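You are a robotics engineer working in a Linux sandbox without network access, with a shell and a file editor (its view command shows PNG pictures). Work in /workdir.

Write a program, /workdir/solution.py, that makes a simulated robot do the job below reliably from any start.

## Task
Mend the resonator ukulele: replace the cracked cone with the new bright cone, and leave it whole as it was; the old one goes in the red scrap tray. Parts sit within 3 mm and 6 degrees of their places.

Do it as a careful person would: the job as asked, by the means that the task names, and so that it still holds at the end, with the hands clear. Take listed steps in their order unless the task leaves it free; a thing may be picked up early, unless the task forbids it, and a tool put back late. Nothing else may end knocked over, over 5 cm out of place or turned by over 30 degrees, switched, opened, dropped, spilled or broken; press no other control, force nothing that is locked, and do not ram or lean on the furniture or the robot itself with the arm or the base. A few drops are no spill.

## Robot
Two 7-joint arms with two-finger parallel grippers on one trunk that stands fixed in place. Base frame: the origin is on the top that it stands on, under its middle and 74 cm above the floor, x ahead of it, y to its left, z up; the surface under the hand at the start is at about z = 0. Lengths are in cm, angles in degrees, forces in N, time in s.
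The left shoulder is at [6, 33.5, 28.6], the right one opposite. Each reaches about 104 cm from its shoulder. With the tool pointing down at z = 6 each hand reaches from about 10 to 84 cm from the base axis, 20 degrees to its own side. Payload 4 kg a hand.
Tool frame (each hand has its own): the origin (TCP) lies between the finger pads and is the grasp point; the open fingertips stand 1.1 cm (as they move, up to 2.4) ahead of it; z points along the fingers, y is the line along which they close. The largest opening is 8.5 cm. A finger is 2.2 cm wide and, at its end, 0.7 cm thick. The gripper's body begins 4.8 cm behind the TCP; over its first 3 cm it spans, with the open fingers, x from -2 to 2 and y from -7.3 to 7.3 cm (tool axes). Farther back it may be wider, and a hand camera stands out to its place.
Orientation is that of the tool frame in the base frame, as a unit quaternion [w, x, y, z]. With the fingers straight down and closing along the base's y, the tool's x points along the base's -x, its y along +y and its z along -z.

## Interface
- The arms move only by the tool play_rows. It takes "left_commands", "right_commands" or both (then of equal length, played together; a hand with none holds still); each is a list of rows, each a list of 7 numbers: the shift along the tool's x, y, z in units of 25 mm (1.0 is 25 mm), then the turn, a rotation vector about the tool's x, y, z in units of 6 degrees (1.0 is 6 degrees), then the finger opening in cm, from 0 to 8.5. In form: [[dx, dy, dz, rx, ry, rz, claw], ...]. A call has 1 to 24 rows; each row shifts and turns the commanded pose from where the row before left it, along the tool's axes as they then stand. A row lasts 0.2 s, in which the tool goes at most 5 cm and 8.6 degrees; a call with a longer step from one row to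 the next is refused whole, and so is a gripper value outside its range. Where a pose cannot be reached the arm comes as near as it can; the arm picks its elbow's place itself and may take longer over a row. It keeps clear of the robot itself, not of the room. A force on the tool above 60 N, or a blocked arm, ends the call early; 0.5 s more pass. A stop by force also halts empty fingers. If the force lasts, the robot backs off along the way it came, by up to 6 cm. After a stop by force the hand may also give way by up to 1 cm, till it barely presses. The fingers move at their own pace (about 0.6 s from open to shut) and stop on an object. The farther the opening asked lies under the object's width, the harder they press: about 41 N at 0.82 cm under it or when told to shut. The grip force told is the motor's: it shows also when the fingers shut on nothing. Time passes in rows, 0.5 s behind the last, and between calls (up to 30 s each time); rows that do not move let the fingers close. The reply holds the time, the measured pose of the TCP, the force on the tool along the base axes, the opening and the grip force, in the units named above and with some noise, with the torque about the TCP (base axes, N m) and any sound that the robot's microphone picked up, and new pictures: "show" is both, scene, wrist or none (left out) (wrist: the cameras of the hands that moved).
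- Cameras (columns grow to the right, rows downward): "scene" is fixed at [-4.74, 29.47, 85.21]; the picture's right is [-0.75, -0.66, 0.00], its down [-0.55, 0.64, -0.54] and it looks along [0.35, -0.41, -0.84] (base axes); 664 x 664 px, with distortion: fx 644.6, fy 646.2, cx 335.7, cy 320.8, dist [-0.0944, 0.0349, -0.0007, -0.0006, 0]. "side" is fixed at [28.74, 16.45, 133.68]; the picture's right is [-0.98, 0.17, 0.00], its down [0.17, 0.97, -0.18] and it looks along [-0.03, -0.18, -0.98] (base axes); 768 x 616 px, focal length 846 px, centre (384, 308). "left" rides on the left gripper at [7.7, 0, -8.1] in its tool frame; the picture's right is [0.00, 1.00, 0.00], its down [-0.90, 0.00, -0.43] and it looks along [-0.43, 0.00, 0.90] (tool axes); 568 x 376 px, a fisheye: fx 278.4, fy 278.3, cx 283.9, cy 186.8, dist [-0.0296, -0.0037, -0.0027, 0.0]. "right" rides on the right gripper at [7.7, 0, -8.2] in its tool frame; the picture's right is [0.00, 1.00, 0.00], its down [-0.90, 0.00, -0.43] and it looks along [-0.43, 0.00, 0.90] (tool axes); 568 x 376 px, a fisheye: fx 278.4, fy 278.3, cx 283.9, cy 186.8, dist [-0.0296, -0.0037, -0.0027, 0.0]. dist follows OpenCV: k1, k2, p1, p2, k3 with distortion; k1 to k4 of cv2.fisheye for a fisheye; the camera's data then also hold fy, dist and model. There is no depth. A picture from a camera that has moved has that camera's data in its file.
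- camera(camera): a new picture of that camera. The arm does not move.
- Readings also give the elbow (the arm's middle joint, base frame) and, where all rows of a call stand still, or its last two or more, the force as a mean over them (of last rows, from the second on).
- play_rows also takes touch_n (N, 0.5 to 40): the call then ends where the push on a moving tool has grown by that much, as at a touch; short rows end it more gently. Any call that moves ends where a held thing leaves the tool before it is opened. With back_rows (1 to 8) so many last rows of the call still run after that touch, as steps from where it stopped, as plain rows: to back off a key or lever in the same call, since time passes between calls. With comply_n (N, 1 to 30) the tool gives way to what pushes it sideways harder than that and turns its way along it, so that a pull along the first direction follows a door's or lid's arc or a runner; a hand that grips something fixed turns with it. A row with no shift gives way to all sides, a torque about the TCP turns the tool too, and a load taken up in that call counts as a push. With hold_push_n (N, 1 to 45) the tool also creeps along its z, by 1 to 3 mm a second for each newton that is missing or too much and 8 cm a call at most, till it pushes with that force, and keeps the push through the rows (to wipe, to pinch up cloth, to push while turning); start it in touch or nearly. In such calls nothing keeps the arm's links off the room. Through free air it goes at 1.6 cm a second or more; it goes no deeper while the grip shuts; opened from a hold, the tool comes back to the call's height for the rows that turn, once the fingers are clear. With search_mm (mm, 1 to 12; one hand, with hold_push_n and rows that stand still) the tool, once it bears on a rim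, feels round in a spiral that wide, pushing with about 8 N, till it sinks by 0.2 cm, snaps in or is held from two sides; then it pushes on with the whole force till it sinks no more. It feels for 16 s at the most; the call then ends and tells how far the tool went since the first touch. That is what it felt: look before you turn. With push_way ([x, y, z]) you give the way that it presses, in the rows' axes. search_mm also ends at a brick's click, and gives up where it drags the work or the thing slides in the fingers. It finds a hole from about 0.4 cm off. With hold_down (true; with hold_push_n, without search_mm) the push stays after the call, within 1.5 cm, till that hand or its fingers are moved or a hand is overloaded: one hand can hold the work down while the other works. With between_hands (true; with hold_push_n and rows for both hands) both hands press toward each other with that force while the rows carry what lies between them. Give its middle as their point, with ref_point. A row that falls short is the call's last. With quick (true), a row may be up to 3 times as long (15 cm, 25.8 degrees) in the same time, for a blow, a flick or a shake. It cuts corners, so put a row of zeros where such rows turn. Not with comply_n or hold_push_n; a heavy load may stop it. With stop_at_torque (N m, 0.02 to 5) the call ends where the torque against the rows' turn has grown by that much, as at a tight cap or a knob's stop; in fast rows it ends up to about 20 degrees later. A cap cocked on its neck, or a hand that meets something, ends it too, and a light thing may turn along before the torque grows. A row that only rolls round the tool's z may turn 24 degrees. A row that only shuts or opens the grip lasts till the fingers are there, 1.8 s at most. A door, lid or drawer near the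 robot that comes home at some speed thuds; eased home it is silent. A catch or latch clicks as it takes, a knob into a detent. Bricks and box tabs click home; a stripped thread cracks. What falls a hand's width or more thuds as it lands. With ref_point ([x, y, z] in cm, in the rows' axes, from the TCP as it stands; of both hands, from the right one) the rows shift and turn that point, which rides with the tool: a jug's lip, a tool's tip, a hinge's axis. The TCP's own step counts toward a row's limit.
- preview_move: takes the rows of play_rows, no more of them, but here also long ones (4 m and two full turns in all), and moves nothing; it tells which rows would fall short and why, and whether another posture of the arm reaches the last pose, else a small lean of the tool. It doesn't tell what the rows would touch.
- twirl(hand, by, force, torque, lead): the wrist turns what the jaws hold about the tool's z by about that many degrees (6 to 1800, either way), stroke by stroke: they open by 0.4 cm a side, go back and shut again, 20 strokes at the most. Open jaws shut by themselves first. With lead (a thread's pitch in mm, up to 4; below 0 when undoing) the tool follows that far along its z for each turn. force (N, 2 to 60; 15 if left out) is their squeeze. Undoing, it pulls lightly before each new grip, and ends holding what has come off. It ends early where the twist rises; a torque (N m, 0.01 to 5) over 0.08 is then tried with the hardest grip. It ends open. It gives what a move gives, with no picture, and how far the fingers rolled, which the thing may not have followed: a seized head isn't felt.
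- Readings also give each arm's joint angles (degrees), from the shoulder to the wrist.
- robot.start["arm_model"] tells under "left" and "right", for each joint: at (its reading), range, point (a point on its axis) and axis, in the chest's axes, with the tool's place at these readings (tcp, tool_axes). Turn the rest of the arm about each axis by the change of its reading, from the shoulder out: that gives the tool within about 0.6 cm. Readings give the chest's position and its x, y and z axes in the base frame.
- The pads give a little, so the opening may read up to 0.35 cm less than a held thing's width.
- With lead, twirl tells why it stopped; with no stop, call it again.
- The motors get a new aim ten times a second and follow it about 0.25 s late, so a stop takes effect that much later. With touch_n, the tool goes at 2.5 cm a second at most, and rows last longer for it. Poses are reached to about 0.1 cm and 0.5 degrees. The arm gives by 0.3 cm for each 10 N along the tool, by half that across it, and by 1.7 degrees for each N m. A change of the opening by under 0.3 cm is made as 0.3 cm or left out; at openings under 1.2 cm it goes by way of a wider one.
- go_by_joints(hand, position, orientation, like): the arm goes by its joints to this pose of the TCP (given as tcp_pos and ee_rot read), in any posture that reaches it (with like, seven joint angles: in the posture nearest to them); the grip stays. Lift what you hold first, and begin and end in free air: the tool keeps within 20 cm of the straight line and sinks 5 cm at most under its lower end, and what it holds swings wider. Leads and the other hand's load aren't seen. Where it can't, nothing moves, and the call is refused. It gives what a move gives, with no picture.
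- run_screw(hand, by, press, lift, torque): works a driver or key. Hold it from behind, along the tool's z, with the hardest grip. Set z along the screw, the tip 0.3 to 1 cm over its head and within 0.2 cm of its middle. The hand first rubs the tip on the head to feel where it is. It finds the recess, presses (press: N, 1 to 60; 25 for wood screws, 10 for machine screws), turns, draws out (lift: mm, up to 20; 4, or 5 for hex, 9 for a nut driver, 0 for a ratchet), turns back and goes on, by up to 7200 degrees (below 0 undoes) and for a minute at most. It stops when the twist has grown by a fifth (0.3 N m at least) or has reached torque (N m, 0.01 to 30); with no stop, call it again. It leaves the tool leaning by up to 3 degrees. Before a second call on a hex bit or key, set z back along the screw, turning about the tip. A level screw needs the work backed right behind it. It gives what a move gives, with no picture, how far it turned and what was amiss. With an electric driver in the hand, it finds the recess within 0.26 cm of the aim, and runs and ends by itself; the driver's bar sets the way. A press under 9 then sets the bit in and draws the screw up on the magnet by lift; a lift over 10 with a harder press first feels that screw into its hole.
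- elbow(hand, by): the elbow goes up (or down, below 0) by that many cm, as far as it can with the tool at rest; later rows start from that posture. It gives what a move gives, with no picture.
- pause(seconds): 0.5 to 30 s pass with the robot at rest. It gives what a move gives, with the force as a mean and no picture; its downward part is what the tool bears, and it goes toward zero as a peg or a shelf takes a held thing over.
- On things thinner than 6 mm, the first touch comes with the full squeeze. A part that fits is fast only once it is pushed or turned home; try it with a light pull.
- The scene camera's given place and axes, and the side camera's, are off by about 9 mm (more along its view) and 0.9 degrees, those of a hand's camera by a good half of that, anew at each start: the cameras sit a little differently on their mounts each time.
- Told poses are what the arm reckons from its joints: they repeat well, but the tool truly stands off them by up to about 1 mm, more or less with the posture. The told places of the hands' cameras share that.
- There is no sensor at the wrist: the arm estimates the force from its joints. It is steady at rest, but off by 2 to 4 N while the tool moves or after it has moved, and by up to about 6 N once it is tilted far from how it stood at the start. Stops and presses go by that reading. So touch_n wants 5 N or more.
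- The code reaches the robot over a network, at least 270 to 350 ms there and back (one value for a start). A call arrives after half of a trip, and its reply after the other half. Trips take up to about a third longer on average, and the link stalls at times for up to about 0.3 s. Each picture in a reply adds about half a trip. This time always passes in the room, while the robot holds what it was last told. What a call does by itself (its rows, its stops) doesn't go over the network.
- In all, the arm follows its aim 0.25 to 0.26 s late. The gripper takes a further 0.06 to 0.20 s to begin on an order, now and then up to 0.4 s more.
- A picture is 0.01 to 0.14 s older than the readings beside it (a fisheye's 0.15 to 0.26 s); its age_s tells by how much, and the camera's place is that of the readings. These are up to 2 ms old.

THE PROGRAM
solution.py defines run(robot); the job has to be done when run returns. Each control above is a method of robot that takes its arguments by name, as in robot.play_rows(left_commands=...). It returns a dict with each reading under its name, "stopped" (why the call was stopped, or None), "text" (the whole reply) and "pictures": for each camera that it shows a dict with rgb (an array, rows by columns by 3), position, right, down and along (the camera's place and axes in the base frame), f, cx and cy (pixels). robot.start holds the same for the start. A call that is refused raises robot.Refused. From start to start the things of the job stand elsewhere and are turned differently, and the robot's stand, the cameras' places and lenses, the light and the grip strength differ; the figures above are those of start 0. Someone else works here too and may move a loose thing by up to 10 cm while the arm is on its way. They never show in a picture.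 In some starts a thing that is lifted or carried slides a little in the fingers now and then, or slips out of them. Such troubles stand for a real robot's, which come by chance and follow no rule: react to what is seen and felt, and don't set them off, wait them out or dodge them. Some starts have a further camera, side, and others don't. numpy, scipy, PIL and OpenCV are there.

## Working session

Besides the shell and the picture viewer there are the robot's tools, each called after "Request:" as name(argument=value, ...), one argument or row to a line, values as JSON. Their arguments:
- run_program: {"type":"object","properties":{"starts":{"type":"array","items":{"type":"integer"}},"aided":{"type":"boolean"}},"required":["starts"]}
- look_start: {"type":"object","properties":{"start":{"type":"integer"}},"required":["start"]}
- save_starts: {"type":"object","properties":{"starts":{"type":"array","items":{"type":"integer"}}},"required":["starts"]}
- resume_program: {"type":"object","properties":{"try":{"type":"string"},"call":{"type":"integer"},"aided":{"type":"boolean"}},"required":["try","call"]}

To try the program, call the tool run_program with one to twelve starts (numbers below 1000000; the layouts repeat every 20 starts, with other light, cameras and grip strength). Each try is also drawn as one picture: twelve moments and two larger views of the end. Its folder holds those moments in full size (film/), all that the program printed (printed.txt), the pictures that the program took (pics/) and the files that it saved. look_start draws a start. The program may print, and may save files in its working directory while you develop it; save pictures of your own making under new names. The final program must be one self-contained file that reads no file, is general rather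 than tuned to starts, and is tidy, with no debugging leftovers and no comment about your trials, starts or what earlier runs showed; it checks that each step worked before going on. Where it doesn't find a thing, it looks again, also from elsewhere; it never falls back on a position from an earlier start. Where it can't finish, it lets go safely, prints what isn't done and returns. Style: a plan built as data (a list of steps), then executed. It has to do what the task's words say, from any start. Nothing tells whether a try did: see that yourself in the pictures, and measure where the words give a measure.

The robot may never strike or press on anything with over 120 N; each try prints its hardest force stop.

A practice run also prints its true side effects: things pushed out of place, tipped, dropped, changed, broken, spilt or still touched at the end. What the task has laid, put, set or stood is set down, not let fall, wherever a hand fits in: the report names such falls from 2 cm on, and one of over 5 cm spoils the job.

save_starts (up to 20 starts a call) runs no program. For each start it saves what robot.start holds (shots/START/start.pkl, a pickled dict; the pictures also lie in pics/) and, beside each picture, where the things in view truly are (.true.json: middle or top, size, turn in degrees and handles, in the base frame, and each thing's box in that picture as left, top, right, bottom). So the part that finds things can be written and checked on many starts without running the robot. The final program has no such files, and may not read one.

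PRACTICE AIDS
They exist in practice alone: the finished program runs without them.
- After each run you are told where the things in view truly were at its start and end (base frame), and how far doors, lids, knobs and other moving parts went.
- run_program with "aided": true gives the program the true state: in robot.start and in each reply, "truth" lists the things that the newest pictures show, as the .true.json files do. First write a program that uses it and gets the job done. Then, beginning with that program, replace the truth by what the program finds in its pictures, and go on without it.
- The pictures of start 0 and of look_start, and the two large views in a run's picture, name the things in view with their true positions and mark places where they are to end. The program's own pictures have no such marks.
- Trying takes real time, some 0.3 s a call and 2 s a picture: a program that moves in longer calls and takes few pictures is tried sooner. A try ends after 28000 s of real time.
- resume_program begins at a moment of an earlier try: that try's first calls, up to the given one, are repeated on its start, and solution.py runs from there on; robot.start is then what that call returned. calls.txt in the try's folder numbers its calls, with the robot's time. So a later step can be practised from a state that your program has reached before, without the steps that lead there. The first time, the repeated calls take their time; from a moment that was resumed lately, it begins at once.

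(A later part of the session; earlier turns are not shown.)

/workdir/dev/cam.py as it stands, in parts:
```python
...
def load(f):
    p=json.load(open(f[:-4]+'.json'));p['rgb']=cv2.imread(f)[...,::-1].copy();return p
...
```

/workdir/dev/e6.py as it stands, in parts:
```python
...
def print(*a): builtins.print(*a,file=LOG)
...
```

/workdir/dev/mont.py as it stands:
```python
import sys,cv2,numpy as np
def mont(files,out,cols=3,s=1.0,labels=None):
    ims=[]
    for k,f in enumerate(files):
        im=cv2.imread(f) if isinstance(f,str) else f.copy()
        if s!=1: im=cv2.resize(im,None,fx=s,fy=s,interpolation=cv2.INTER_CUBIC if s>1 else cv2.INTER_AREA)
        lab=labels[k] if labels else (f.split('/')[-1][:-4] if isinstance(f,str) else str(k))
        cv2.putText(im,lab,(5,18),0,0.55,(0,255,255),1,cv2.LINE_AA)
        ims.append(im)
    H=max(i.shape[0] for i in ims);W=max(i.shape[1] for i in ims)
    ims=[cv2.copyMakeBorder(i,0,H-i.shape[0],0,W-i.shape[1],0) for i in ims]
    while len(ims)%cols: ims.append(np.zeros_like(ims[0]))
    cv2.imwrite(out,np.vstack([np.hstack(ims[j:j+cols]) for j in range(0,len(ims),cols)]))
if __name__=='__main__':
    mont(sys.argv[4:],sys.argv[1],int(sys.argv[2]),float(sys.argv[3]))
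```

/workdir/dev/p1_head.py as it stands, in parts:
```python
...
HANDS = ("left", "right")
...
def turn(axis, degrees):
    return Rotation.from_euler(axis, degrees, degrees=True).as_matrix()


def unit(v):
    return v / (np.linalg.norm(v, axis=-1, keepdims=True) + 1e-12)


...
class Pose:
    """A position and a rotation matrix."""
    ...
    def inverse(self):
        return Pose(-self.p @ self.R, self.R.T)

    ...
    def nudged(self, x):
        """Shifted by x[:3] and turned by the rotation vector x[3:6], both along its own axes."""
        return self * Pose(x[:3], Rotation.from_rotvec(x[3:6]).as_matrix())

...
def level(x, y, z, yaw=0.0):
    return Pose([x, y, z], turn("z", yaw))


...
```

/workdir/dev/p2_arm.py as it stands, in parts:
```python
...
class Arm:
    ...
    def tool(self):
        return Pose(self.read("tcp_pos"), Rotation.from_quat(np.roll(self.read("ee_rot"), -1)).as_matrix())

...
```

Request:
run_program(
  starts=[3,8,12,16,21,24,27,30,33,35,37,39],
  aided=true,
)

```text
start 3: the program ran to its end; ended at 101 s after 65 calls; force stops 0; side effects: none; picture: runs/008_start3/film.png
truly, at the start (base frame, cm): bright cone middle [27.3, 16.5, 1.6], turned -90.0 degrees; bridge biscuit middle [39.8, -4.5, 7.2], turned -90.0 degrees; cover plate middle [39.8, -4.5, 7.4], turned -90.0 degrees; cracked cone middle [39.8, -4.5, 5.0], turned -90.0 degrees; red scrap tray top [31.3, -28.0, 0.4], turned 90.0 degrees; resonator ukulele middle [39.8, 14.5, 3.5], turned -90.0 degrees; red scrap tray middle [31.3, -28.0, 1.0], turned -90.0 degrees; ukulele leaflet middle [62.4, -1.4, 13.3], turned -91.0 degrees
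truly, at the end (base frame, cm): bright cone middle [27.3, 16.5, 1.6], turned -90.0 degrees; bridge biscuit middle [24.8, -6.3, 1.1], turned 109.0 degrees; cover plate middle [54.9, 39.4, 2.0], turned -55.0 degrees; cracked cone middle [39.8, -4.5, 5.0], turned -90.0 degrees; red scrap tray top [31.3, -28.0, 0.4], turned 90.0 degrees; resonator ukulele middle [39.8, 14.5, 3.5], turned -90.0 degrees; red scrap tray middle [31.3, -28.0, 1.0], turned -90.0 degrees; ukulele leaflet middle [62.4, -1.4, 13.3], turned -91.0 degrees

start 8: the program ran to its end; ended at 264 s after 164 calls; force stops 0; side effects: none; picture: runs/008_start8/film.png
truly, at the start (base frame, cm): bright cone middle [27.3, 16.5, 1.6], turned -90.0 degrees; bridge biscuit middle [39.8, -4.5, 7.2], turned -90.0 degrees; cover plate middle [39.8, -4.5, 7.4], turned -90.0 degrees; cracked cone middle [39.8, -4.5, 5.0], turned -90.0 degrees; red scrap tray top [31.3, -28.0, 0.4], turned 90.0 degrees; resonator ukulele middle [39.8, 14.5, 3.5], turned -90.0 degrees; red scrap tray middle [31.3, -28.0, 1.0], turned -90.0 degrees; ukulele leaflet middle [62.0, -4.0, 13.3], turned -89.0 degrees
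truly, at the end (base frame, cm): bright cone middle [39.8, -4.5, 5.0], turned -90.0 degrees; bridge biscuit middle [39.9, -4.5, 7.2], turned -90.0 degrees; cover plate middle [39.9, -4.5, 7.5], turned -90.0 degrees; cracked cone middle [31.3, -28.0, 2.0], turned -129.0 degrees; red scrap tray top [31.3, -28.0, 0.4], turned 90.0 degrees; resonator ukulele middle [39.8, 14.5, 3.5], turned -90.0 degrees; ukulele leaflet middle [62.0, -4.0, 13.3], turned -89.0 degrees; red scrap tray middle [31.3, -28.0, 1.0], turned -90.0 degrees

start 12: the program ran to its end; ended at 217 s after 136 calls; force stops 0; side effects: none; picture: runs/008_start12/film.png
truly, at the start (base frame, cm): bright cone middle [27.3, 16.5, 1.6], turned -90.0 degrees; bridge biscuit middle [39.8, -4.5, 7.2], turned -90.0 degrees; cover plate middle [39.8, -4.5, 7.4], turned -90.0 degrees; cracked cone middle [39.8, -4.5, 5.0], turned -90.0 degrees; red scrap tray top [31.3, -28.0, 0.4], turned 90.0 degrees; red scrap tray middle [31.3, -28.0, 1.0], turned -90.0 degrees; resonator ukulele middle [39.8, 14.5, 3.5], turned -90.0 degrees; ukulele leaflet middle [62.4, 2.2, 13.3], turned -89.0 degrees
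truly, at the end (base frame, cm): bright cone middle [39.8, -4.4, 5.0], turned -90.0 degrees; bridge biscuit middle [25.8, -1.4, 1.1], turned 52.0 degrees; cover plate middle [54.9, 39.6, 2.0], turned -55.0 degrees; cracked cone middle [31.3, -28.0, 2.0], turned -125.0 degrees; red scrap tray top [31.3, -28.0, 0.4], turned 90.0 degrees; resonator ukulele middle [39.8, 14.5, 3.5], turned -90.0 degrees; red scrap tray middle [31.3, -28.0, 1.0], turned -90.0 degrees; ukulele leaflet middle [62.4, 2.2, 13.3], turned -89.0 degrees

start 16: the program ran to its end; ended at 267 s after 173 calls; force stops 0; side effects: none; picture: runs/008_start16/film.png
truly, at the start (base frame, cm): bright cone middle [27.3, 16.5, 1.6], turned -90.0 degrees; bridge biscuit middle [39.8, -4.5, 7.2], turned -90.0 degrees; cover plate middle [39.8, -4.5, 7.4], turned -90.0 degrees; cracked cone middle [39.8, -4.5, 5.0], turned -90.0 degrees; red scrap tray top [31.3, -28.0, 0.4], turned 90.0 degrees; ukulele leaflet middle [62.1, 4.4, 13.3], turned -90.0 degrees; resonator ukulele middle [39.8, 14.5, 3.5], turned -90.0 degrees; red scrap tray middle [31.3, -28.0, 1.0], turned -90.0 degrees
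truly, at the end (base frame, cm): bright cone middle [39.9, -4.4, 5.0], turned -92.0 degrees; bridge biscuit middle [39.9, -4.4, 7.2], turned -90.0 degrees; cover plate middle [39.8, -4.5, 7.5], turned -90.0 degrees; cracked cone middle [31.2, -28.0, 2.0], turned -125.0 degrees; red scrap tray top [31.3, -28.0, 0.4], turned 90.0 degrees; resonator ukulele middle [39.8, 14.5, 3.5], turned -90.0 degrees; ukulele leaflet middle [62.1, 4.4, 13.3], turned -90.0 degrees; red scrap tray middle [31.3, -28.0, 1.0], turned -90.0 degrees

start 21: the program ran to its end; ended at 273 s after 169 calls; force stops 0; side effects: none; picture: runs/008_start21/film.png
truly, at the start (base frame, cm): bright cone middle [27.3, 11.5, 1.6], turned -90.0 degrees; bridge biscuit middle [39.8, -9.5, 7.2], turned -90.0 degrees; cover plate middle [39.8, -9.5, 7.4], turned -90.0 degrees; cracked cone middle [39.8, -9.5, 5.0], turned -90.0 degrees; red scrap tray top [31.3, -33.0, 0.4], turned 90.0 degrees; ukulele leaflet middle [61.7, 3.8, 13.3], turned -89.0 degrees; resonator ukulele middle [39.8, 9.5, 3.5], turned -90.0 degrees; red scrap tray middle [31.3, -33.0, 1.0], turned -90.0 degrees
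truly, at the end (base frame, cm): bright cone middle [39.9, -9.4, 5.0], turned -90.0 degrees; bridge biscuit middle [39.9, -9.4, 7.2], turned -90.0 degrees; cover plate middle [39.8, -9.5, 7.5], turned -90.0 degrees; cracked cone middle [31.3, -33.0, 2.0], turned -125.0 degrees; red scrap tray top [31.3, -33.0, 0.4], turned 90.0 degrees; resonator ukulele middle [39.8, 9.5, 3.5], turned -90.0 degrees; ukulele leaflet middle [61.7, 3.8, 13.3], turned -89.0 degrees; red scrap tray middle [31.3, -33.0, 1.0], turned -90.0 degrees

start 24: the program ran to its end; ended at 253 s after 164 calls; force stops 0; side effects: none; picture: runs/008_start24/film.png
truly, at the start (base frame, cm): bright cone middle [27.3, 16.5, 1.6], turned -90.0 degrees; bridge biscuit middle [39.8, -4.5, 7.2], turned -90.0 degrees; cover plate middle [39.8, -4.5, 7.4], turned -90.0 degrees; cracked cone middle [39.8, -4.5, 5.0], turned -90.0 degrees; red scrap tray top [31.3, -28.0, 0.4], turned 90.0 degrees; resonator ukulele middle [39.8, 14.5, 3.5], turned -90.0 degrees; ukulele leaflet middle [62.4, -0.4, 13.3], turned -93.0 degrees; red scrap tray middle [31.3, -28.0, 1.0], turned -90.0 degrees
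truly, at the end (base frame, cm): bright cone middle [39.9, -4.6, 5.0], turned -90.0 degrees; bridge biscuit middle [39.9, -4.6, 7.2], turned -90.0 degrees; cover plate middle [39.8, -4.5, 7.5], turned -90.0 degrees; cracked cone middle [31.3, -28.1, 2.0], turned -125.0 degrees; red scrap tray top [31.3, -28.0, 0.4], turned 90.0 degrees; resonator ukulele middle [39.8, 14.5, 3.5], turned -90.0 degrees; ukulele leaflet middle [62.4, -0.4, 13.3], turned -93.0 degrees; red scrap tray middle [31.3, -28.0, 1.0], turned -90.0 degrees

start 27: the program ran to its end; ended at 265 s after 163 calls; force stops 0; side effects: none; picture: runs/008_start27/film.png
truly, at the start (base frame, cm): bright cone middle [27.3, 16.5, 1.6], turned -90.0 degrees; bridge biscuit middle [39.8, -4.5, 7.2], turned -90.0 degrees; cover plate middle [39.8, -4.5, 7.4], turned -90.0 degrees; cracked cone middle [39.8, -4.5, 5.0], turned -90.0 degrees; red scrap tray top [31.3, -28.0, 0.4], turned 90.0 degrees; ukulele leaflet middle [61.5, -10.4, 13.3], turned -90.0 degrees; resonator ukulele middle [39.8, 14.5, 3.5], turned -90.0 degrees; red scrap tray middle [31.3, -28.0, 1.0], turned -90.0 degrees
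truly, at the end (base frame, cm): bright cone middle [39.8, -4.5, 5.0], turned -90.0 degrees; bridge biscuit middle [39.9, -4.5, 7.2], turned -90.0 degrees; cover plate middle [39.8, -4.5, 7.5], turned -90.0 degrees; cracked cone middle [31.3, -28.0, 2.0], turned -125.0 degrees; red scrap tray top [31.3, -28.0, 0.4], turned 90.0 degrees; resonator ukulele middle [39.8, 14.5, 3.5], turned -90.0 degrees; ukulele leaflet middle [61.5, -10.4, 13.3], turned -90.0 degrees; red scrap tray middle [31.3, -28.0, 1.0], turned -90.0 degrees

start 30: the program ran to its end; ended at 275 s after 173 calls; force stops 0; side effects: none; picture: runs/008_start30/film.png
truly, at the start (base frame, cm): bright cone middle [17.3, 11.5, 1.6], turned -90.0 degrees; bridge biscuit middle [29.8, -9.5, 7.2], turned -90.0 degrees; cover plate middle [29.8, -9.5, 7.4], turned -90.0 degrees; cracked cone middle [29.8, -9.5, 5.0], turned -90.0 degrees; red scrap tray top [21.3, -33.0, 0.4], turned 90.0 degrees; ukulele leaflet middle [53.2, -1.6, 13.3], turned -91.0 degrees; red scrap tray middle [21.3, -33.0, 1.0], turned -90.0 degrees; resonator ukulele middle [29.8, 9.5, 3.5], turned -90.0 degrees
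truly, at the end (base frame, cm): bright cone middle [29.7, -9.5, 5.0], turned -90.0 degrees; bridge biscuit middle [29.7, -9.5, 7.2], turned -90.0 degrees; cover plate middle [29.7, -9.5, 7.5], turned -90.0 degrees; cracked cone middle [21.3, -33.1, 2.0], turned -125.0 degrees; red scrap tray top [21.3, -33.0, 0.4], turned 90.0 degrees; resonator ukulele middle [29.8, 9.5, 3.5], turned -90.0 degrees; ukulele leaflet middle [53.2, -1.6, 13.3], turned -91.0 degrees; red scrap tray middle [21.3, -33.0, 1.0], turned -90.0 degrees

start 33: the program ran to its end; ended at 280 s after 169 calls; force stops 0; side effects: none; picture: runs/008_start33/film.png
truly, at the start (base frame, cm): bright cone middle [27.3, 11.5, 1.6], turned -90.0 degrees; bridge biscuit middle [39.8, -9.5, 7.2], turned -90.0 degrees; cover plate middle [39.8, -9.5, 7.4], turned -90.0 degrees; cracked cone middle [39.8, -9.5, 5.0], turned -90.0 degrees; red scrap tray top [31.3, -33.0, 0.4], turned 90.0 degrees; ukulele leaflet middle [62.0, -2.8, 13.3], turned -92.0 degrees; resonator ukulele middle [39.8, 9.5, 3.5], turned -90.0 degrees; red scrap tray middle [31.3, -33.0, 1.0], turned -90.0 degrees
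truly, at the end (base frame, cm): bright cone middle [39.9, -9.5, 5.0], turned -90.0 degrees; bridge biscuit middle [39.9, -9.5, 7.2], turned -90.0 degrees; cover plate middle [39.8, -9.5, 7.5], turned -90.0 degrees; cracked cone middle [31.3, -33.0, 2.0], turned -125.0 degrees; red scrap tray top [31.3, -33.0, 0.4], turned 90.0 degrees; resonator ukulele middle [39.8, 9.5, 3.5], turned -90.0 degrees; ukulele leaflet middle [62.0, -2.8, 13.3], turned -92.0 degrees; red scrap tray middle [31.3, -33.0, 1.0], turned -90.0 degrees

start 35: the program ran to its end; ended at 63 s after 42 calls; force stops 0; side effects: none; picture: runs/008_start35/film.png
truly, at the start (base frame, cm): bright cone middle [27.3, 16.5, 1.6], turned -90.0 degrees; bridge biscuit middle [39.8, -4.5, 7.2], turned -90.0 degrees; cover plate middle [39.8, -4.5, 7.4], turned -90.0 degrees; cracked cone middle [39.8, -4.5, 5.0], turned -90.0 degrees; red scrap tray top [31.3, -28.0, 0.4], turned 90.0 degrees; resonator ukulele middle [39.8, 14.5, 3.5], turned -90.0 degrees; ukulele leaflet middle [63.0, -1.4, 13.3], turned -91.0 degrees; red scrap tray middle [31.3, -28.0, 1.0], turned -90.0 degrees
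truly, at the end (base frame, cm): bright cone middle [27.3, 16.5, 1.6], turned -90.0 degrees; bridge biscuit middle [39.8, -4.5, 7.2], turned -90.0 degrees; cover plate middle [39.7, -4.5, 7.5], turned -90.0 degrees; cracked cone middle [39.8, -4.5, 5.0], turned -90.0 degrees; red scrap tray top [31.3, -28.0, 0.4], turned 90.0 degrees; resonator ukulele middle [39.8, 14.5, 3.5], turned -90.0 degrees; ukulele leaflet middle [63.0, -1.4, 13.3], turned -91.0 degrees; red scrap tray middle [31.3, -28.0, 1.0], turned -90.0 degrees

start 37: the program ran to its end; ended at 275 s after 173 calls; force stops 0; side effects: none; picture: runs/008_start37/film.png
truly, at the start (base frame, cm): bright cone middle [27.3, 16.5, 1.6], turned -90.0 degrees; bridge biscuit middle [39.8, -4.5, 7.2], turned -90.0 degrees; cover plate middle [39.8, -4.5, 7.4], turned -90.0 degrees; cracked cone middle [39.8, -4.5, 5.0], turned -90.0 degrees; red scrap tray top [31.3, -28.0, 0.4], turned 90.0 degrees; resonator ukulele middle [39.8, 14.5, 3.5], turned -90.0 degrees; red scrap tray middle [31.3, -28.0, 1.0], turned -90.0 degrees; ukulele leaflet middle [62.1, 0.9, 13.3], turned -88.0 degrees
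truly, at the end (base frame, cm): bright cone middle [38.7, -4.3, 4.9], turned -84.0 degrees; bridge biscuit middle [38.8, -4.2, 7.1], turned -85.0 degrees; cover plate middle [39.4, -5.3, 7.9], turned -90.0 degrees; cracked cone middle [31.3, -28.1, 2.0], turned -125.0 degrees; red scrap tray top [31.3, -28.0, 0.4], turned 90.0 degrees; resonator ukulele middle [37.1, 14.5, 3.5], turned -85.0 degrees; ukulele leaflet middle [62.1, 0.9, 13.3], turned -88.0 degrees; red scrap tray middle [31.3, -28.0, 1.0], turned -90.0 degrees

start 39: the program ran to its end; ended at 67 s after 43 calls; force stops 0; side effects: none; picture: runs/008_start39/film.png
truly, at the start (base frame, cm): bright cone middle [27.3, 16.5, 1.6], turned -90.0 degrees; bridge biscuit middle [39.8, -4.5, 7.2], turned -90.0 degrees; cover plate middle [39.8, -4.5, 7.4], turned -90.0 degrees; cracked cone middle [39.8, -4.5, 5.0], turned -90.0 degrees; red scrap tray top [31.3, -28.0, 0.4], turned 90.0 degrees; resonator ukulele middle [39.8, 14.5, 3.5], turned -90.0 degrees; ukulele leaflet middle [63.7, 2.0, 13.3], turned -90.0 degrees; red scrap tray middle [31.3, -28.0, 1.0], turned -90.0 degrees
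truly, at the end (base frame, cm): bright cone middle [27.3, 16.5, 1.6], turned -90.0 degrees; bridge biscuit middle [39.8, -4.5, 7.2], turned -90.0 degrees; cover plate middle [39.7, -4.5, 7.5], turned -91.0 degrees; cracked cone middle [39.8, -4.5, 5.0], turned -90.0 degrees; red scrap tray top [31.3, -28.0, 0.4], turned 90.0 degrees; resonator ukulele middle [39.8, 14.5, 3.5], turned -90.0 degrees; ukulele leaflet middle [63.7, 2.0, 13.3], turned -90.0 degrees; red scrap tray middle [31.3, -28.0, 1.0], turned -90.0 degrees
```

```bash
cd /workdir; for s in 3 12 35 39; do echo == $s; tail -9 runs/008_start$s/log.txt | cut -c1-220; done; echo == 37; cat runs/008_start37/log.txt | cut -c1-200; grep -h MOVED runs/008*/log.txt;  grep -h TEXT runs/008*/log.txt | sed 's/row [0-9]*/row/; s/[0-9.]* N/N/g' | cut -c1-150| sort | uniq -c
```

```text
== 3
  inhand down cover plate [ 0.03 -0.05  2.53] 0 0 1.75 73.9
grip bridge biscuit 0.41
  inhand shut bridge biscuit [ 0.03 -0.02  2.8 ] 0 1 0.41 91.3
  inhand up1 bridge biscuit [ 0.02 -0.08  2.87] 0 1 0.41 93.0
  inhand up bridge biscuit [0.03 0.01 2.79] 0 1 0.41 94.4
  inhand over bridge biscuit [ 0.04 -0.05  3.14] 0 1 0.41 97.0
   TEXT play_rows ['heard: thud', 'stopped in row 1 (left hand): the held thing left the tool; the commanded pose is now the measured one']
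TROUBLE the bridge biscuit left the fingers stopped in row 1 (left hand): the held thing left the tool; the commanded pose is now the measured one [24.32 -7.46 13.66] [ 23.85 -25.8   58.5 ]
{'bright cone': ([27.3, 16.5, 1.6], -90.0, 0), 'bridge biscuit': ([24.8, -6.3, 1.1], 109.0, 156), 'cover plate': ([54.9, 39.4, 2.0], -55.0, 0), 'cracked cone': ([39.8, -4.5, 5.0], -90.0, 0)}
== 12
  inhand low bright cone [-0.04  0.03  3.02] 0 1 3.8 175.1
put bright cone True 0.07
  inhand down bright cone [0.01 0.03 2.97] 0 0 3.8 181.1
grip bridge biscuit 0.4
  inhand shut bridge biscuit [0.01 0.01 2.7 ] 0 0 0.4 211.0
  inhand up1 bridge biscuit [0.02 0.04 2.63] 0 0 0.4 212.4
   TEXT play_rows ['stopped in row 7 (left hand): the held thing left the tool; the commanded pose is now the measured one']
TROUBLE the bridge biscuit left the fingers stopped in row 7 (left hand): the held thing left the tool; the commanded pose is now the measured one [24.32 -7.56 13.13] [ 23.85 -25.8   58.5 ]
{'bright cone': ([39.8, -4.4, 5.0], -90.0, 0), 'bridge biscuit': ([25.8, -1.4, 1.1], 52.0, 156), 'cover plate': ([54.9, 39.6, 2.0], -55.0, 0), 'cracked cone': ([31.3, -28.0, 2.0], -125.0, 0)}
== 35
grip cover plate 1.76
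  inhand shut cover plate [ 0.02 -0.02  2.58] 0 0 1.76 56.8
   TEXT play_rows ['heard: pop']
  inhand up1 cover plate [0.   0.04 2.62] 0 0 1.76 58.2
   TEXT play_rows ['stopped in row 3 (left hand): the held thing left the tool; the commanded pose is now the measured one']
TROUBLE the cover plate left the fingers stopped in row 3 (left hand): the held thing left the tool; the commanded pose is now the measured one [39.85 -4.46 14.57] [ 23.87 -25.83  58.53]
{'bright cone': ([27.3, 16.5, 1.6], -90.0, 0), 'bridge biscuit': ([39.8, -4.5, 7.2], -90.0, 0), 'cover plate': ([39.7, -4.5, 7.5], -90.0, 0), 'cracked cone': ([39.8, -4.5, 5.0], -90.0, 0)}
== 39
grip cover plate 1.77
  inhand shut cover plate [-0.04 -0.01  2.53] 0 0 1.77 60.9
   TEXT play_rows ['heard: pop']
  inhand up1 cover plate [-0.04  0.05  2.55] 0 0 1.77 62.3
   TEXT play_rows ['stopped in row 3 (left hand): the held thing left the tool; the commanded pose is now the measured one']
TROUBLE the cover plate left the fingers stopped in row 3 (left hand): the held thing left the tool; the commanded pose is now the measured one [39.77 -4.5  14.51] [ 23.89 -25.74  58.47]
{'bright cone': ([27.3, 16.5, 1.6], -90.0, 0), 'bridge biscuit': ([39.8, -4.5, 7.2], -90.0, 0), 'cover plate': ([39.7, -4.5, 7.5], -91.0, 0), 'cracked cone': ([39.8, -4.5, 5.0], -90.0, 0)}
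== 37
grip cover plate 1.81
  inhand shut cover plate [-0.01  0.03  2.56] 0 0 1.81 60.0
   TEXT play_rows ['heard: pop']
  inhand up1 cover plate [-0.07 -0.02  2.63] 0 0 1.81 61.5
  inhand up cover plate [-0.    0.03  2.62] 0 0 1.81 63.0
  inhand via cover plate [-0.    0.03  2.66] 0 0 1.81 66.8
  inhand over cover plate [0.01 0.06 2.64] 0 0 1.77 69.0
  inhand low cover plate [-0.05  0.    2.59] 0 0 1.77 71.5
put cover plate True 0.05
  inhand down cover plate [-0.02  0.    2.55] 0 0 1.77 75.7
grip bridge biscuit 0.4
  inhand shut bridge biscuit [ 0.01 -0.02  2.68] 0 1 0.4 93.7
  inhand up1 bridge biscuit [-0.06  0.02  2.72] 0 0 0.4 95.2
  inhand up bridge biscuit [0.02 0.07 2.72] 0 0 0.4 96.7
  inhand over bridge biscuit [0.   0.05 2.76] 0 0 0.4 99.3
  inhand low bridge biscuit [0.   0.04 2.74] 0 1 0.4 102.0
put bridge biscuit True 0.02
  inhand down bridge biscuit [-0.01  0.04  2.72] 0 0 0.4 107.2
grip cracked cone 3.8
  inhand shut cracked cone [-0.01  0.05  2.95] 0 0 3.8 125.4
  inhand up1 cracked cone [0.01 0.08 2.99] 0 0 3.8 126.9
  inhand up cracked cone [-0.05 -0.03  3.03] 0 0 3.8 128.6
  inhand over cracked cone [ 0.03 -0.03  3.01] 0 0 3.8 131.8
  inhand low cracked cone [0.01 0.01 2.92] 0 0 3.8 134.3
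put cracked cone True 0.01
  inhand down cracked cone [0.03 0.01 2.91] 0 0 3.8 138.5
grip bright cone 3.8
  inhand shut bright cone [0.   0.01 3.  ] 0 0 3.8 169.8
  inhand up1 bright cone [-0.02 -0.04  3.05] 0 0 3.8 171.3
  inhand up bright cone [-0.02 -0.02  3.04] 0 0 3.8 173.3
  inhand over bright cone [ 0.01 -0.05  3.  ] 0 0 3.8 176.7
  inhand low bright cone [0.03 0.01 2.97] 0 0 3.8 178.1
put bright cone True 0.07
  inhand down bright cone [-0.02 -0.05  2.97] 0 0 3.8 184.3
grip bridge biscuit 0.4
  inhand shut bridge biscuit [-0.08  0.03  2.72] 0 0 0.4 214.1
  inhand up1 bridge biscuit [-0.09  0.02  2.7 ] 0 0 0.4 215.6
  inhand up bridge biscuit [-0.12  0.01  2.71] 0 1 0.4 217.9
  inhand over bridge biscuit [-0.07 -0.02  2.73] 0 0 0.4 220.6
  inhand low bridge biscuit [-0.1   0.06  2.67] 0 0 0.4 222.0
put bridge biscuit True -0.05
  inhand down bridge biscuit [-0.04  0.    2.65] 0 0 0.4 226.1
MOVED cover plate [54.9 39.5  2. ] [50.3 35.1  2. ] -54.0 at dz 4
MOVED cover plate [50.3 35.1  2. ] [48.9 33.8  2. ] -53.0 at dz 4
grip cover plate 1.81
  inhand shut cover plate [-0.08  0.04  2.54] 0 0 1.81 254.5
  inhand up1 cover plate [-0.    0.04  2.6 ] 0 0 1.81 256.0
  inhand up cover plate [-0.01 -0.07  2.6 ] 0 3 1.81 258.0
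  inhand via cover plate [-0.23 -0.02  3.02] 0 7 1.81 260.7
  inhand over cover plate [-0.23  0.05  3.03] 0 7 1.81 264.2
  inhand low cover plate [-0.19  0.06  3.02] 0 7 1.81 265.7
put cover plate True 1.41
  inhand down cover plate [-0.21  0.    3.01] 0 6 1.81 269.6
DONE
{'bright cone': ([38.7, -4.3, 4.9], -84.0, 0), 'bridge biscuit': ([38.8, -4.2, 7.1], -85.0, 0), 'cover plate': ([39.4, -5.3, 7.9], -90.0, 2), 'cracked cone': ([31.3, -28.1, 2.0], -125.0, 0)}
MOVED bright cone [27.3 16.5  1.6] [29.8 22.   1.6] -92.0 at dz 4
MOVED bright cone [29.8 22.   1.6] [31.1 24.8  1.6] -92.0 at dz 4
MOVED cover plate [54.9 39.5  2. ] [50.3 35.1  2. ] -54.0 at dz 4
MOVED cover plate [50.3 35.1  2. ] [48.9 33.8  2. ] -53.0 at dz 4
     12    TEXT play_rows ['heard: pop']
      1    TEXT play_rows ['heard: thud', 'stopped in row (left hand): the held thing left the tool; the commanded pose is now the measured one']
      3    TEXT play_rows ['stopped in row (left hand): the held thing left the tool; the commanded pose is now the measured one']
```

```bash
cd /workdir && python3 -c "
import pickle,sys
sys.path.insert(0,'dev')
from mont import mont
D=pickle.load(open('runs/008_start37/data.pkl','rb'))
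for k,d in enumerate(D[-10:]): print(d['tag'],d['truth']['resonator ukulele']['centre'],d['truth']['resonator ukulele']['yaw'],d['truth']['cover plate']['centre'])
ims=[d['pic']['rgb'][...,::-1] for d in D[-9:]]; lab=[d['tag'] for d in D[-9:]]
for s in (3,12,35):
    E=pickle.load(open('runs/008_start%d/data.pkl'%s,'rb')); ims.append(E[-2]['pic']['rgb'][...,::-1]); lab.append('trouble %d'%s)
mont(ims,'tmp/a.png',3,1,lab)
"; ls runs/008_start37/film
```

```text
held bridge biscuit [39.8, 14.5, 3.5] -90.0 [54.9, 39.5, 2.0]
laid bridge biscuit [39.8, 14.5, 3.5] -90.0 [54.9, 39.5, 2.0]
via [39.8, 14.5, 3.5] -90.0 [54.9, 39.5, 2.0]
hover cover plate [39.8, 14.5, 3.5] -90.0 [54.9, 39.5, 2.0]
hover cover plate [39.8, 14.5, 3.5] -90.0 [48.9, 33.8, 2.0]
hover cover plate [39.8, 14.5, 3.5] -90.0 [48.9, 33.8, 2.0]
low cover plate [39.8, 14.5, 3.5] -90.0 [48.9, 33.8, 2.0]
lifted cover plate [39.4, 13.7, 8.0] -90.0 [49.0, 33.8, 11.9]
held cover plate [37.1, 14.5, 3.5] -85.0 [39.6, -5.3, 8.9]
laid cover plate [37.1, 14.5, 3.5] -85.0 [39.4, -5.3, 7.9]
00_0s.png
01_17s.png
02_37s.png
03_60s.png
04_77s.png
05_95s.png
06_116s.png
07_140s.png
08_165s.png
09_211s.png
10_248s.png
11_275s.png
```

View /workdir/tmp/a.png

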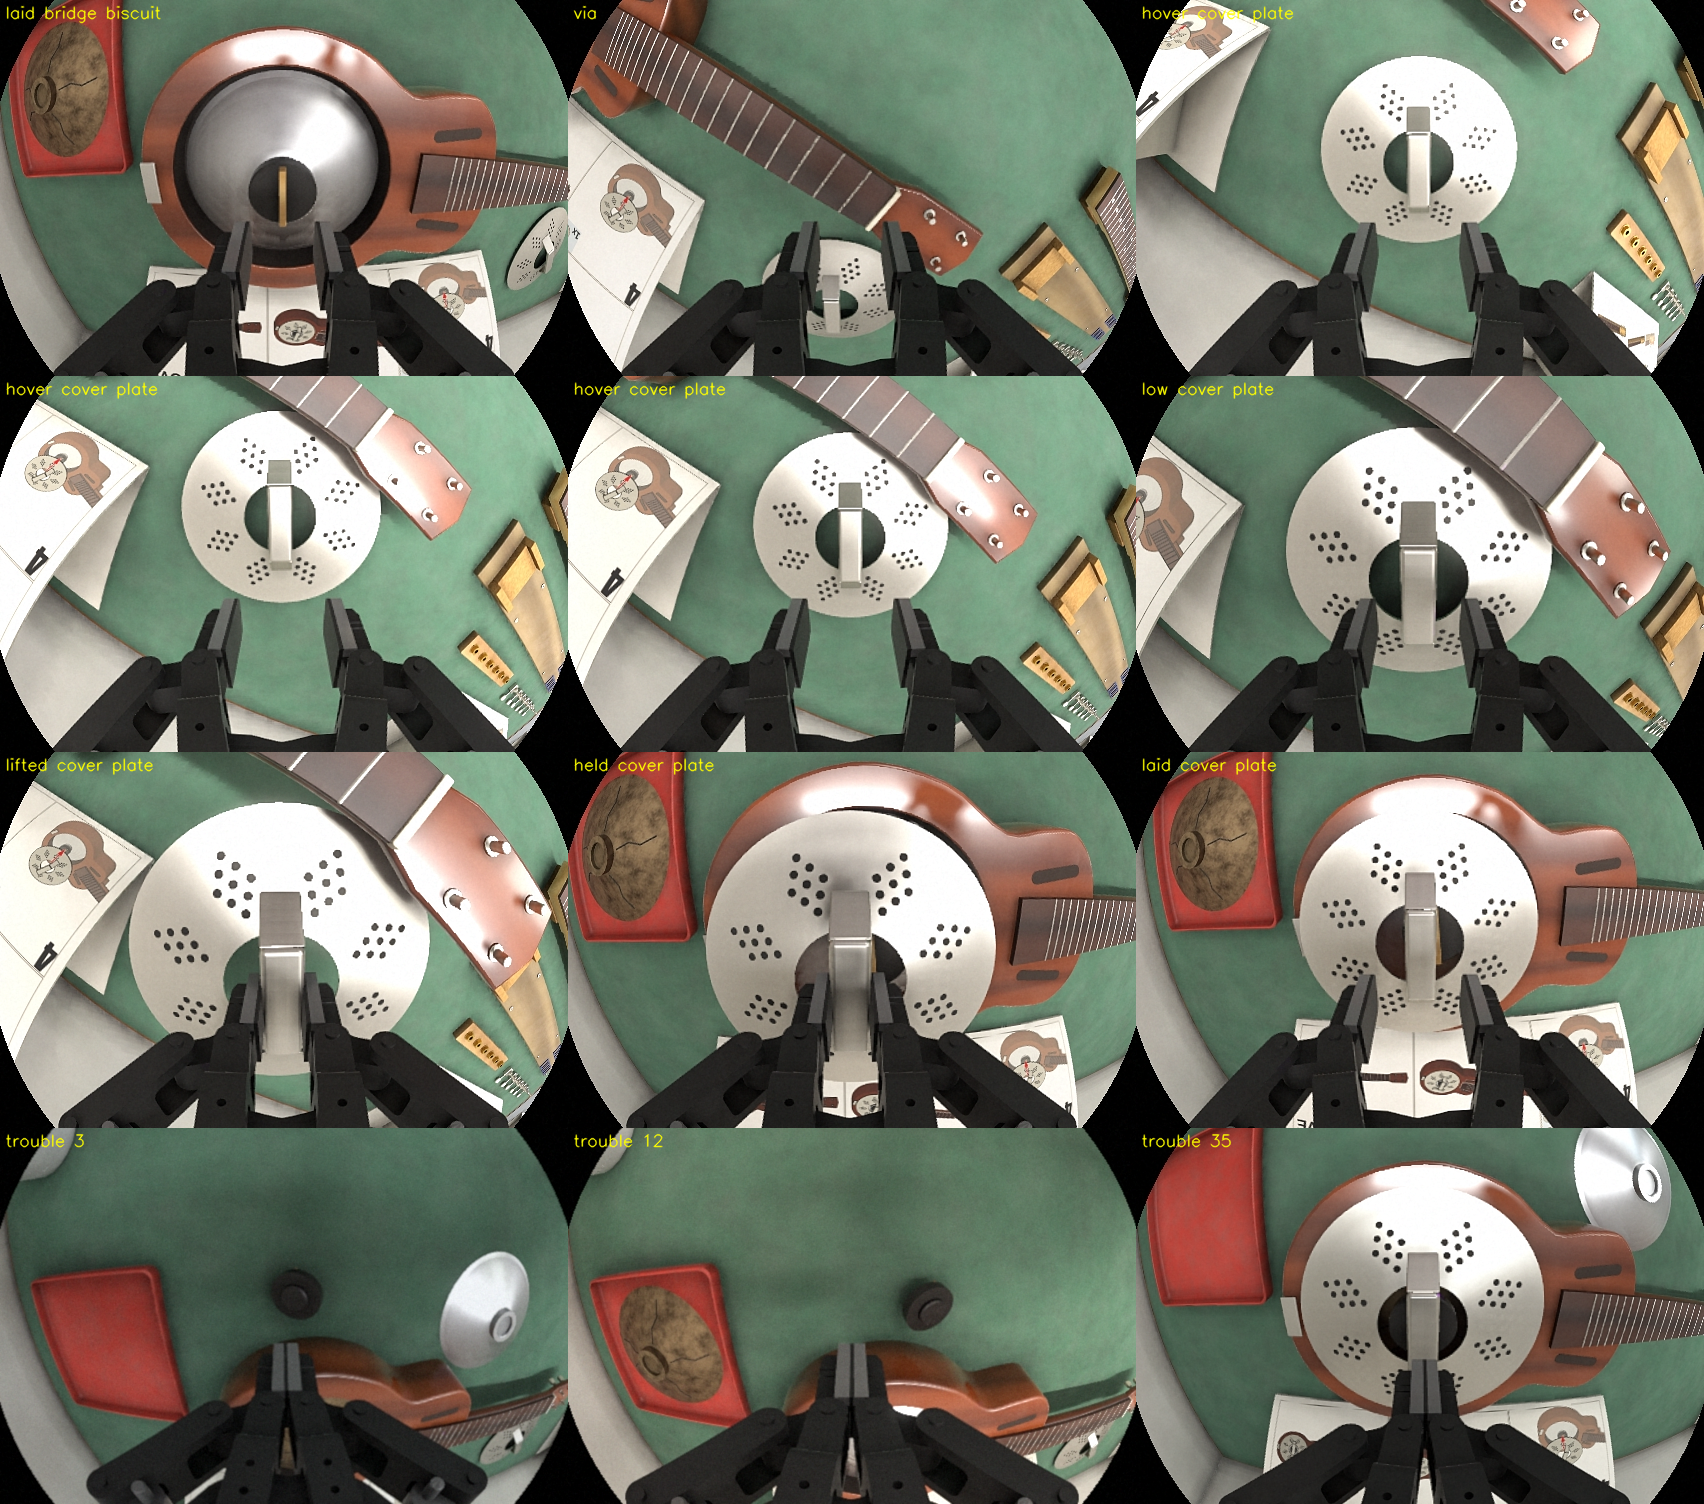

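```bash
cd /workdir && cat > dev/p3_view.py <<'EOF'


# --------------------------------------------------------------------------------- pictures

def fingertip(opening):
    """How far the fingertips stand ahead of the TCP."""
    return 2.4 - 1.3 * (opening / 8.5) ** 2.5


def finger_hulls(opening):
    """Corner points of the convex pieces that make up the gripper, in the tool frame."""
    inner, tip = opening / 2, fingertip(opening)
    pad = [(x, y, z) for x in (-1.2, 1.2) for y, z in
           ((inner - 0.1, tip + 0.1), (inner + 0.8, tip + 0.1), (inner + 1.5, tip - 3.8), (inner - 0.1, tip - 3.8))]
    link = [(x, y, z) for x in (-1.9, 1.9) for y, z in
            ((inner + 0.3, tip - 3.4), (inner + 2.6, tip - 3.6), (5.2 + inner / 2, -6.0), (0.0, -7.0))]
    return [np.array(hull) * (1, side, 1) for hull in (pad, link) for side in (-1, 1)]


def ramp(value, low, high):
    return np.clip((value - low) / (high - low), 0.0, 1.0)


class View:
    """A picture from the fisheye camera of a hand."""

    def __init__(self, picture, arm, ukulele=None):
        self.arm, self.tool, self.opening, self.ukulele = arm, arm.tool, arm.width, ukulele
        axes = np.transpose([picture["right"], picture["down"], picture["along"]])
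        self.told = Pose(picture["position"], Rotation.from_matrix(axes).as_matrix())
        self.focal = np.array([picture["f"], picture["fy"]])
        self.middle = np.array([picture["cx"], picture["cy"]])
        self.lens = np.r_[picture["dist"][::-1], 1.0]
        self.raw = cv2.GaussianBlur(picture["rgb"].astype(np.float32), (0, 0), 0.7)
        if arm.white is None:
            arm.white = np.percentile(self.raw.reshape(-1, 3), 97, axis=0)
        self.rgb = self.raw / arm.white.astype(np.float32)
        self.clear = self.clear_pixels()

    @property
    def camera(self):
        return self.told.nudged(self.arm.mount)

    def project(self, points, camera=None):
        q = (camera or self.camera).inverse()(points)
        side = np.hypot(q[..., 0], q[..., 1]) + 1e-9
        angle = np.minimum(np.arctan2(side, q[..., 2]), 1.5)
        return q[..., :2] * (angle * np.polyval(self.lens, angle ** 2) / side)[..., None] * self.focal + self.middle

    def at_height(self, pixels, z):
        """The points at this height that the pixels look at."""
        flat = (pixels - self.middle) / self.focal
        angle = bent = np.linalg.norm(flat, axis=-1, keepdims=True)
        for _ in range(6):
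            angle = bent / np.polyval(self.lens, angle ** 2)
        camera = self.camera
        ray = np.concatenate([unit(flat) * np.sin(angle), np.cos(angle)], -1) @ camera.R.T
        return camera.p + ray * ((z - camera.p[2]) / np.minimum(ray[..., 2], -0.05))[..., None]

    def clear_pixels(self):
        """The part of the picture that lies inside the lens's circle and beside the fingers."""
        clear = np.zeros(self.rgb.shape[:2], np.uint8)
        cv2.circle(clear, tuple(int(v) for v in self.middle), int(1.03 * self.focal[0]), 1, -1)
        for hull in finger_hulls(self.opening):
            cv2.fillConvexPoly(clear, cv2.convexHull(self.project(self.tool(hull)).astype(np.int32)), 0)
        return cv2.erode(clear, np.ones((7, 7), np.uint8), borderValue=0)

    @staticmethod
    def read(image, pixels):
        flat = pixels.reshape(-1, pixels.shape[-2], 2).astype(np.float32)
        return cv2.remap(image, flat, None, cv2.INTER_LINEAR).reshape(pixels.shape[:-1] + image.shape[2:])

    def shows(self, points, pixels):
        """Which of the points are in the picture, behind neither the fingers nor the ukulele's top."""
        shown = self.read(self.clear, pixels) > 0
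        if self.ukulele is not None:
            eye = self.camera.p
            crossing = eye + (points - eye) * ((eye[2] - BODY_TOP) / (eye[2] - points[..., 2:]))
            local = self.ukulele.inverse()(crossing)
            solid = (off_ukulele(local) < 0.2) & (np.hypot(local[..., 0], local[..., 1]) > WELL_RADIUS - 0.2)
            shown &= ~(solid & (points[..., 2] < BODY_TOP - 0.7))
        return shown

    @cached_property
    def spots(self):
        """Centres of the small dark spots on bright ground."""
        grey = self.rgb.mean(2)
        ground = cv2.morphologyEx(grey, cv2.MORPH_CLOSE, cv2.getStructuringElement(cv2.MORPH_ELLIPSE, (15, 15)))
        depth = (1 - grey / (ground + 0.03)) * (ground > 0.35)
        floor = np.maximum(0.5 * cv2.dilate(depth, np.ones((7, 7), np.uint8)), 0.17)
        count, labels, stats, _ = cv2.connectedComponentsWithStats((depth > floor).astype(np.uint8), connectivity=4)
        small = [k for k in range(1, count) if stats[k, 4] >= 3 and stats[k, 2:4].max() <= 14]
        centres = ndimage.center_of_mass(np.maximum(depth - 0.8 * floor, 0), labels, small)
        return np.array(centres + [(-99, -99)])[:, ::-1]
EOF
cat > dev/off.py <<'EOF'
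import sys,pickle,glob,types,time
sys.path.insert(0,'/workdir/dev')
from mont import mont
from functools import cached_property
BODY_TOP=6.0;WELL_RADIUS=7.65
for f in PARTS: exec(open('/workdir/dev/'+f).read())
np.set_printoptions(precision=2,suppress=True,linewidth=170)
def load(run):
    D=pickle.load(open(run+'/data.pkl','rb'))
    arms={h:types.SimpleNamespace(mount=np.zeros(6),white=None,hand=h) for h in HANDS}
    for d in D: d['arm']=arms[d['hand']]
    return D,arms
def view(d,uk=None):
    a=d['arm'];a.tool=Pose(*d['tool']);a.width=d['width']
    return View(d['pic'],a,uk)
HALF={'cover plate':1.95,'bridge biscuit':1.1,'cracked cone':1.55,'bright cone':1.55,'red scrap tray':1.0}
def true(d,name):
    t=d['truth'][name];c=np.array(t['centre'])
    if name=='resonator ukulele':
        R=turn('z',t['yaw']+90);return Pose([*(c-R@[0,19,0])[:2],0],R)
    z=c[2]-HALF[name]
    for k in (0,.4,3.4,5.4,6.1):
        if abs(z-k)<.06:z=k
    return level(c[0],c[1],z,t['yaw']+90)
RUNS=sorted(glob.glob('/workdir/runs/008_start*'))
EOF
cat > tmp/t1.py <<'EOF'
PARTS=['p1_head.py','p3_view.py']
exec(open('dev/off.py').read())
base=[(4.0,0),(4.7,5),(4.7,-5),(5.4,0),(5.4,9),(5.4,-9),(6.1,4),(6.1,-4),(6.8,0)]
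def dots(b):
    return np.array([[r*np.cos(np.radians(22.5+45*k+a)),r*np.sin(np.radians(22.5+45*k+a)),z] for k in range(8) for r,a,z in b])
B0=np.array([(r,a,1.28-0.223*(r-5.4)) for r,a in base]);M=dots(B0)
mounts={};allm=[]
for run in RUNS:
    D,arms=load(run)
    for h in HANDS:
        view([d for d in D if d['hand']==h and d['tag']=='survey'][-1])
        ds=[d for d in D if d['tag']=='cal' and d['hand']==h];V=[view(d) for d in ds];P=true(ds[0],'cover plate')
        def match(x,tol):
            out=[]
            for v in V:
                uv=v.project(level(x[6],x[7],5.4,x[8])(M),v.told.nudged(x[:6]));dd=np.linalg.norm(uv[:,None]-v.spots[None],axis=2);ok=dd.min(1)<tol
                out.append((np.nonzero(ok)[0],v.spots[dd.argmin(1)[ok]]))
            return out
        def res(x,m): return np.concatenate([(v.project(level(x[6],x[7],5.4,x[8])(M[i]),v.told.nudged(x[:6]))-s).ravel() for v,(i,s) in zip(V,m)]+[x[:6]/[1,1,1,.02,.02,.02]*.2])
        xs=[np.r_[a,b,c,0,0,0,P.p[:2],0] for a in np.arange(-1.2,1.3,.2) for b in np.arange(-1.2,1.3,.2) for c in (-.5,0,.5)]
        x=max(xs,key=lambda x:sum(len(i) for i,_ in match(x,3)))
        for tol in (5,4,3,3,2,1.5):
            m=match(x,tol);s=least_squares(res,x,args=(m,),loss='soft_l1',f_scale=.4);x=s.x
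        print(run[-8:],h,[len(i) for i,_ in m],round(np.sqrt((s.fun**2).mean()),2),x[:3],np.degrees(x[3:6]),x[6:8]-P.p[:2],round(x[8],2),arms[h].white)
        mounts[run,h]=x[:6]; allm.append((V,m,x))
pickle.dump(mounts,open('tmp/mounts.pkl','wb'))
def r2(b):
    M=dots(b.reshape(9,3));return np.concatenate([(v.project(level(x[6],x[7],5.4,x[8])(M[i]),v.told.nudged(x[:6]))-s).ravel() for V,m,x in allm for v,(i,s) in zip(V,m)])
s=least_squares(r2,B0.ravel(),loss='soft_l1',f_scale=.4);np.set_printoptions(precision=3);print(s.x.reshape(9,3))
EOF
time python3 tmp/t1.py
```

```text
_start12 left [72, 63, 69, 70] 0.14 [0.02 0.29 0.23] [-0.17 -0.01 -0.17] [ 0.02 -0.04] 0.07 [254.44 254.17 252.7 ]
_start12 right [72, 63, 71, 70] 0.16 [ 0.61 -0.54  0.59] [-0.16 -0.4   0.53] [-0.01 -0.07] 0.05 [254.59 254.67 254.59]
_start16 left [72, 63, 70, 70] 0.21 [ 0.41 -0.42 -0.46] [-0.2  -0.23  0.18] [0.02 0.  ] -0.05 [233.71 230.72 217.27]
_start16 right [72, 63, 70, 70] 0.19 [-0.03 -0.46 -0.38] [ 0.14  0.61 -0.38] [-0.04  0.02] 0.1 [241.97 234.46 220.36]
_start21 left [72, 63, 68, 71] 0.11 [0.31 0.54 0.34] [-0.28  0.22  0.49] [-0.01  0.01] -0.06 [226.92 207.88 189.41]
_start21 right [72, 63, 72, 70] 0.14 [ 0.26 -0.68  1.14] [-0.39 -0.38  0.48] [-0.01 -0.05] -0.27 [178.6  184.58 179.25]
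_start24 left [72, 63, 69, 70] 0.15 [ 0.12  0.22 -0.57] [0.1  0.73 0.09] [-0.   -0.04] 0.07 [238.5  243.46 238.  ]
_start24 right [72, 63, 69, 70] 0.15 [ 0.2  -0.02  0.28] [0.08 0.03 0.02] [-0.04 -0.01] 0.05 [250.37 244.83 232.46]
_start27 left [72, 63, 70, 70] 0.23 [ 0.06 -0.11 -0.05] [ 0.47 -0.12 -0.28] [-0.04  0.  ] 0.03 [204.68 206.06 198.82]
_start27 right [72, 63, 68, 70] 0.14 [-0.11  0.36 -0.68] [-0.61  0.38 -0.62] [-0.06  0.04] 0.07 [254.72 254.78 254.55]
8_start3 left [72, 63, 68, 69] 0.2 [-0.17  0.17 -1.14] [-0.34  0.48 -0.24] [-0.04  0.01] 0.26 [224.7  224.25 217.9 ]
8_start3 right [72, 63, 66, 70] 0.14 [ 0.43  0.23 -0.27] [-0.62  0.05  0.11] [-0.04  0.03] -0.24 [239.34 233.87 224.34]
_start30 left [72, 63, 70, 70] 0.33 [ 0.19  0.06 -1.12] [-0.08  0.09 -0.08] [-0.02 -0.05] 0.1 [254.7  254.45 243.77]
_start30 right [72, 63, 70, 70] 0.19 [ 0.18 -0.6  -0.79] [ 0.42  0.04 -0.21] [ 0.01 -0.09] -0.05 [254.75 254.59 247.63]
_start33 left [72, 63, 68, 71] 0.17 [ 0.22  0.53 -0.6 ] [ 0.24  0.04 -0.05] [0.01 0.07] 0.01 [236.43 230.36 216.25]
_start33 right [72, 63, 68, 70] 0.14 [0.41 0.3  0.53] [-0.38 -0.54  0.1 ] [0.03 0.  ] -0.1 [254.83 254.6  238.4 ]
_start35 left [72, 63, 72, 70] 0.2 [-0.24 -0.43 -0.41] [ 0.01  0.25 -0.63] [0.03 0.  ] 0.23 [252.07 249.21 238.  ]
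_start35 right [72, 63, 70, 70] 0.15 [0.24 0.19 0.97] [ 0.11 -0.08  0.6 ] [ 0.02 -0.02] -0.09 [215.21 254.23 254.8 ]
_start37 left [72, 63, 68, 70] 0.18 [ 0.04  0.15 -0.44] [0.48 0.17 0.06] [ 0.   -0.07] 0.17 [253.9  250.92 243.65]
_start37 right [72, 63, 70, 70] 0.13 [ 0.21 -0.36  0.16] [-0.12 -0.04  0.56] [-0.02 -0.05] -0.04 [242.27 244.3  236.32]
_start39 left [72, 63, 68, 69] 0.16 [-0.08 -0.01 -0.42] [ 0.09  0.39 -0.57] [-0.01  0.06] 0.22 [240.89 237.6  228.95]
_start39 right [72, 63, 70, 71] 0.15 [ 0.93 -0.53  0.27] [-0.25  0.24 -0.65] [0.02 0.01] -0.19 [249.46 244.87 233.33]
8_start8 left [72, 63, 71, 69] 0.15 [ 0.02 -0.25  0.98] [ 0.26  0.01 -0.4 ] [-0.07 -0.  ] 0.17 [239.44 212.92 190.43]
8_start8 right [72, 63, 71, 70] 0.13 [-0.01  0.11  0.85] [-0.27  0.05 -0.44] [-0.02  0.02] -0.06 [242.11 238.78 230.56]
[[ 3.998  0.002  1.594]
 [ 4.699  5.004  1.437]
 [ 4.699 -5.003  1.437]
 [ 5.399  0.     1.28 ]
 [ 5.399  9.008  1.279]
 [ 5.399 -9.006  1.28 ]
 [ 6.099  4.002  1.123]
 [ 6.099 -4.006  1.124]
 [ 6.799  0.     0.968]]
real	0m16.046s
user	0m15.901s
sys	0m0.616s
```

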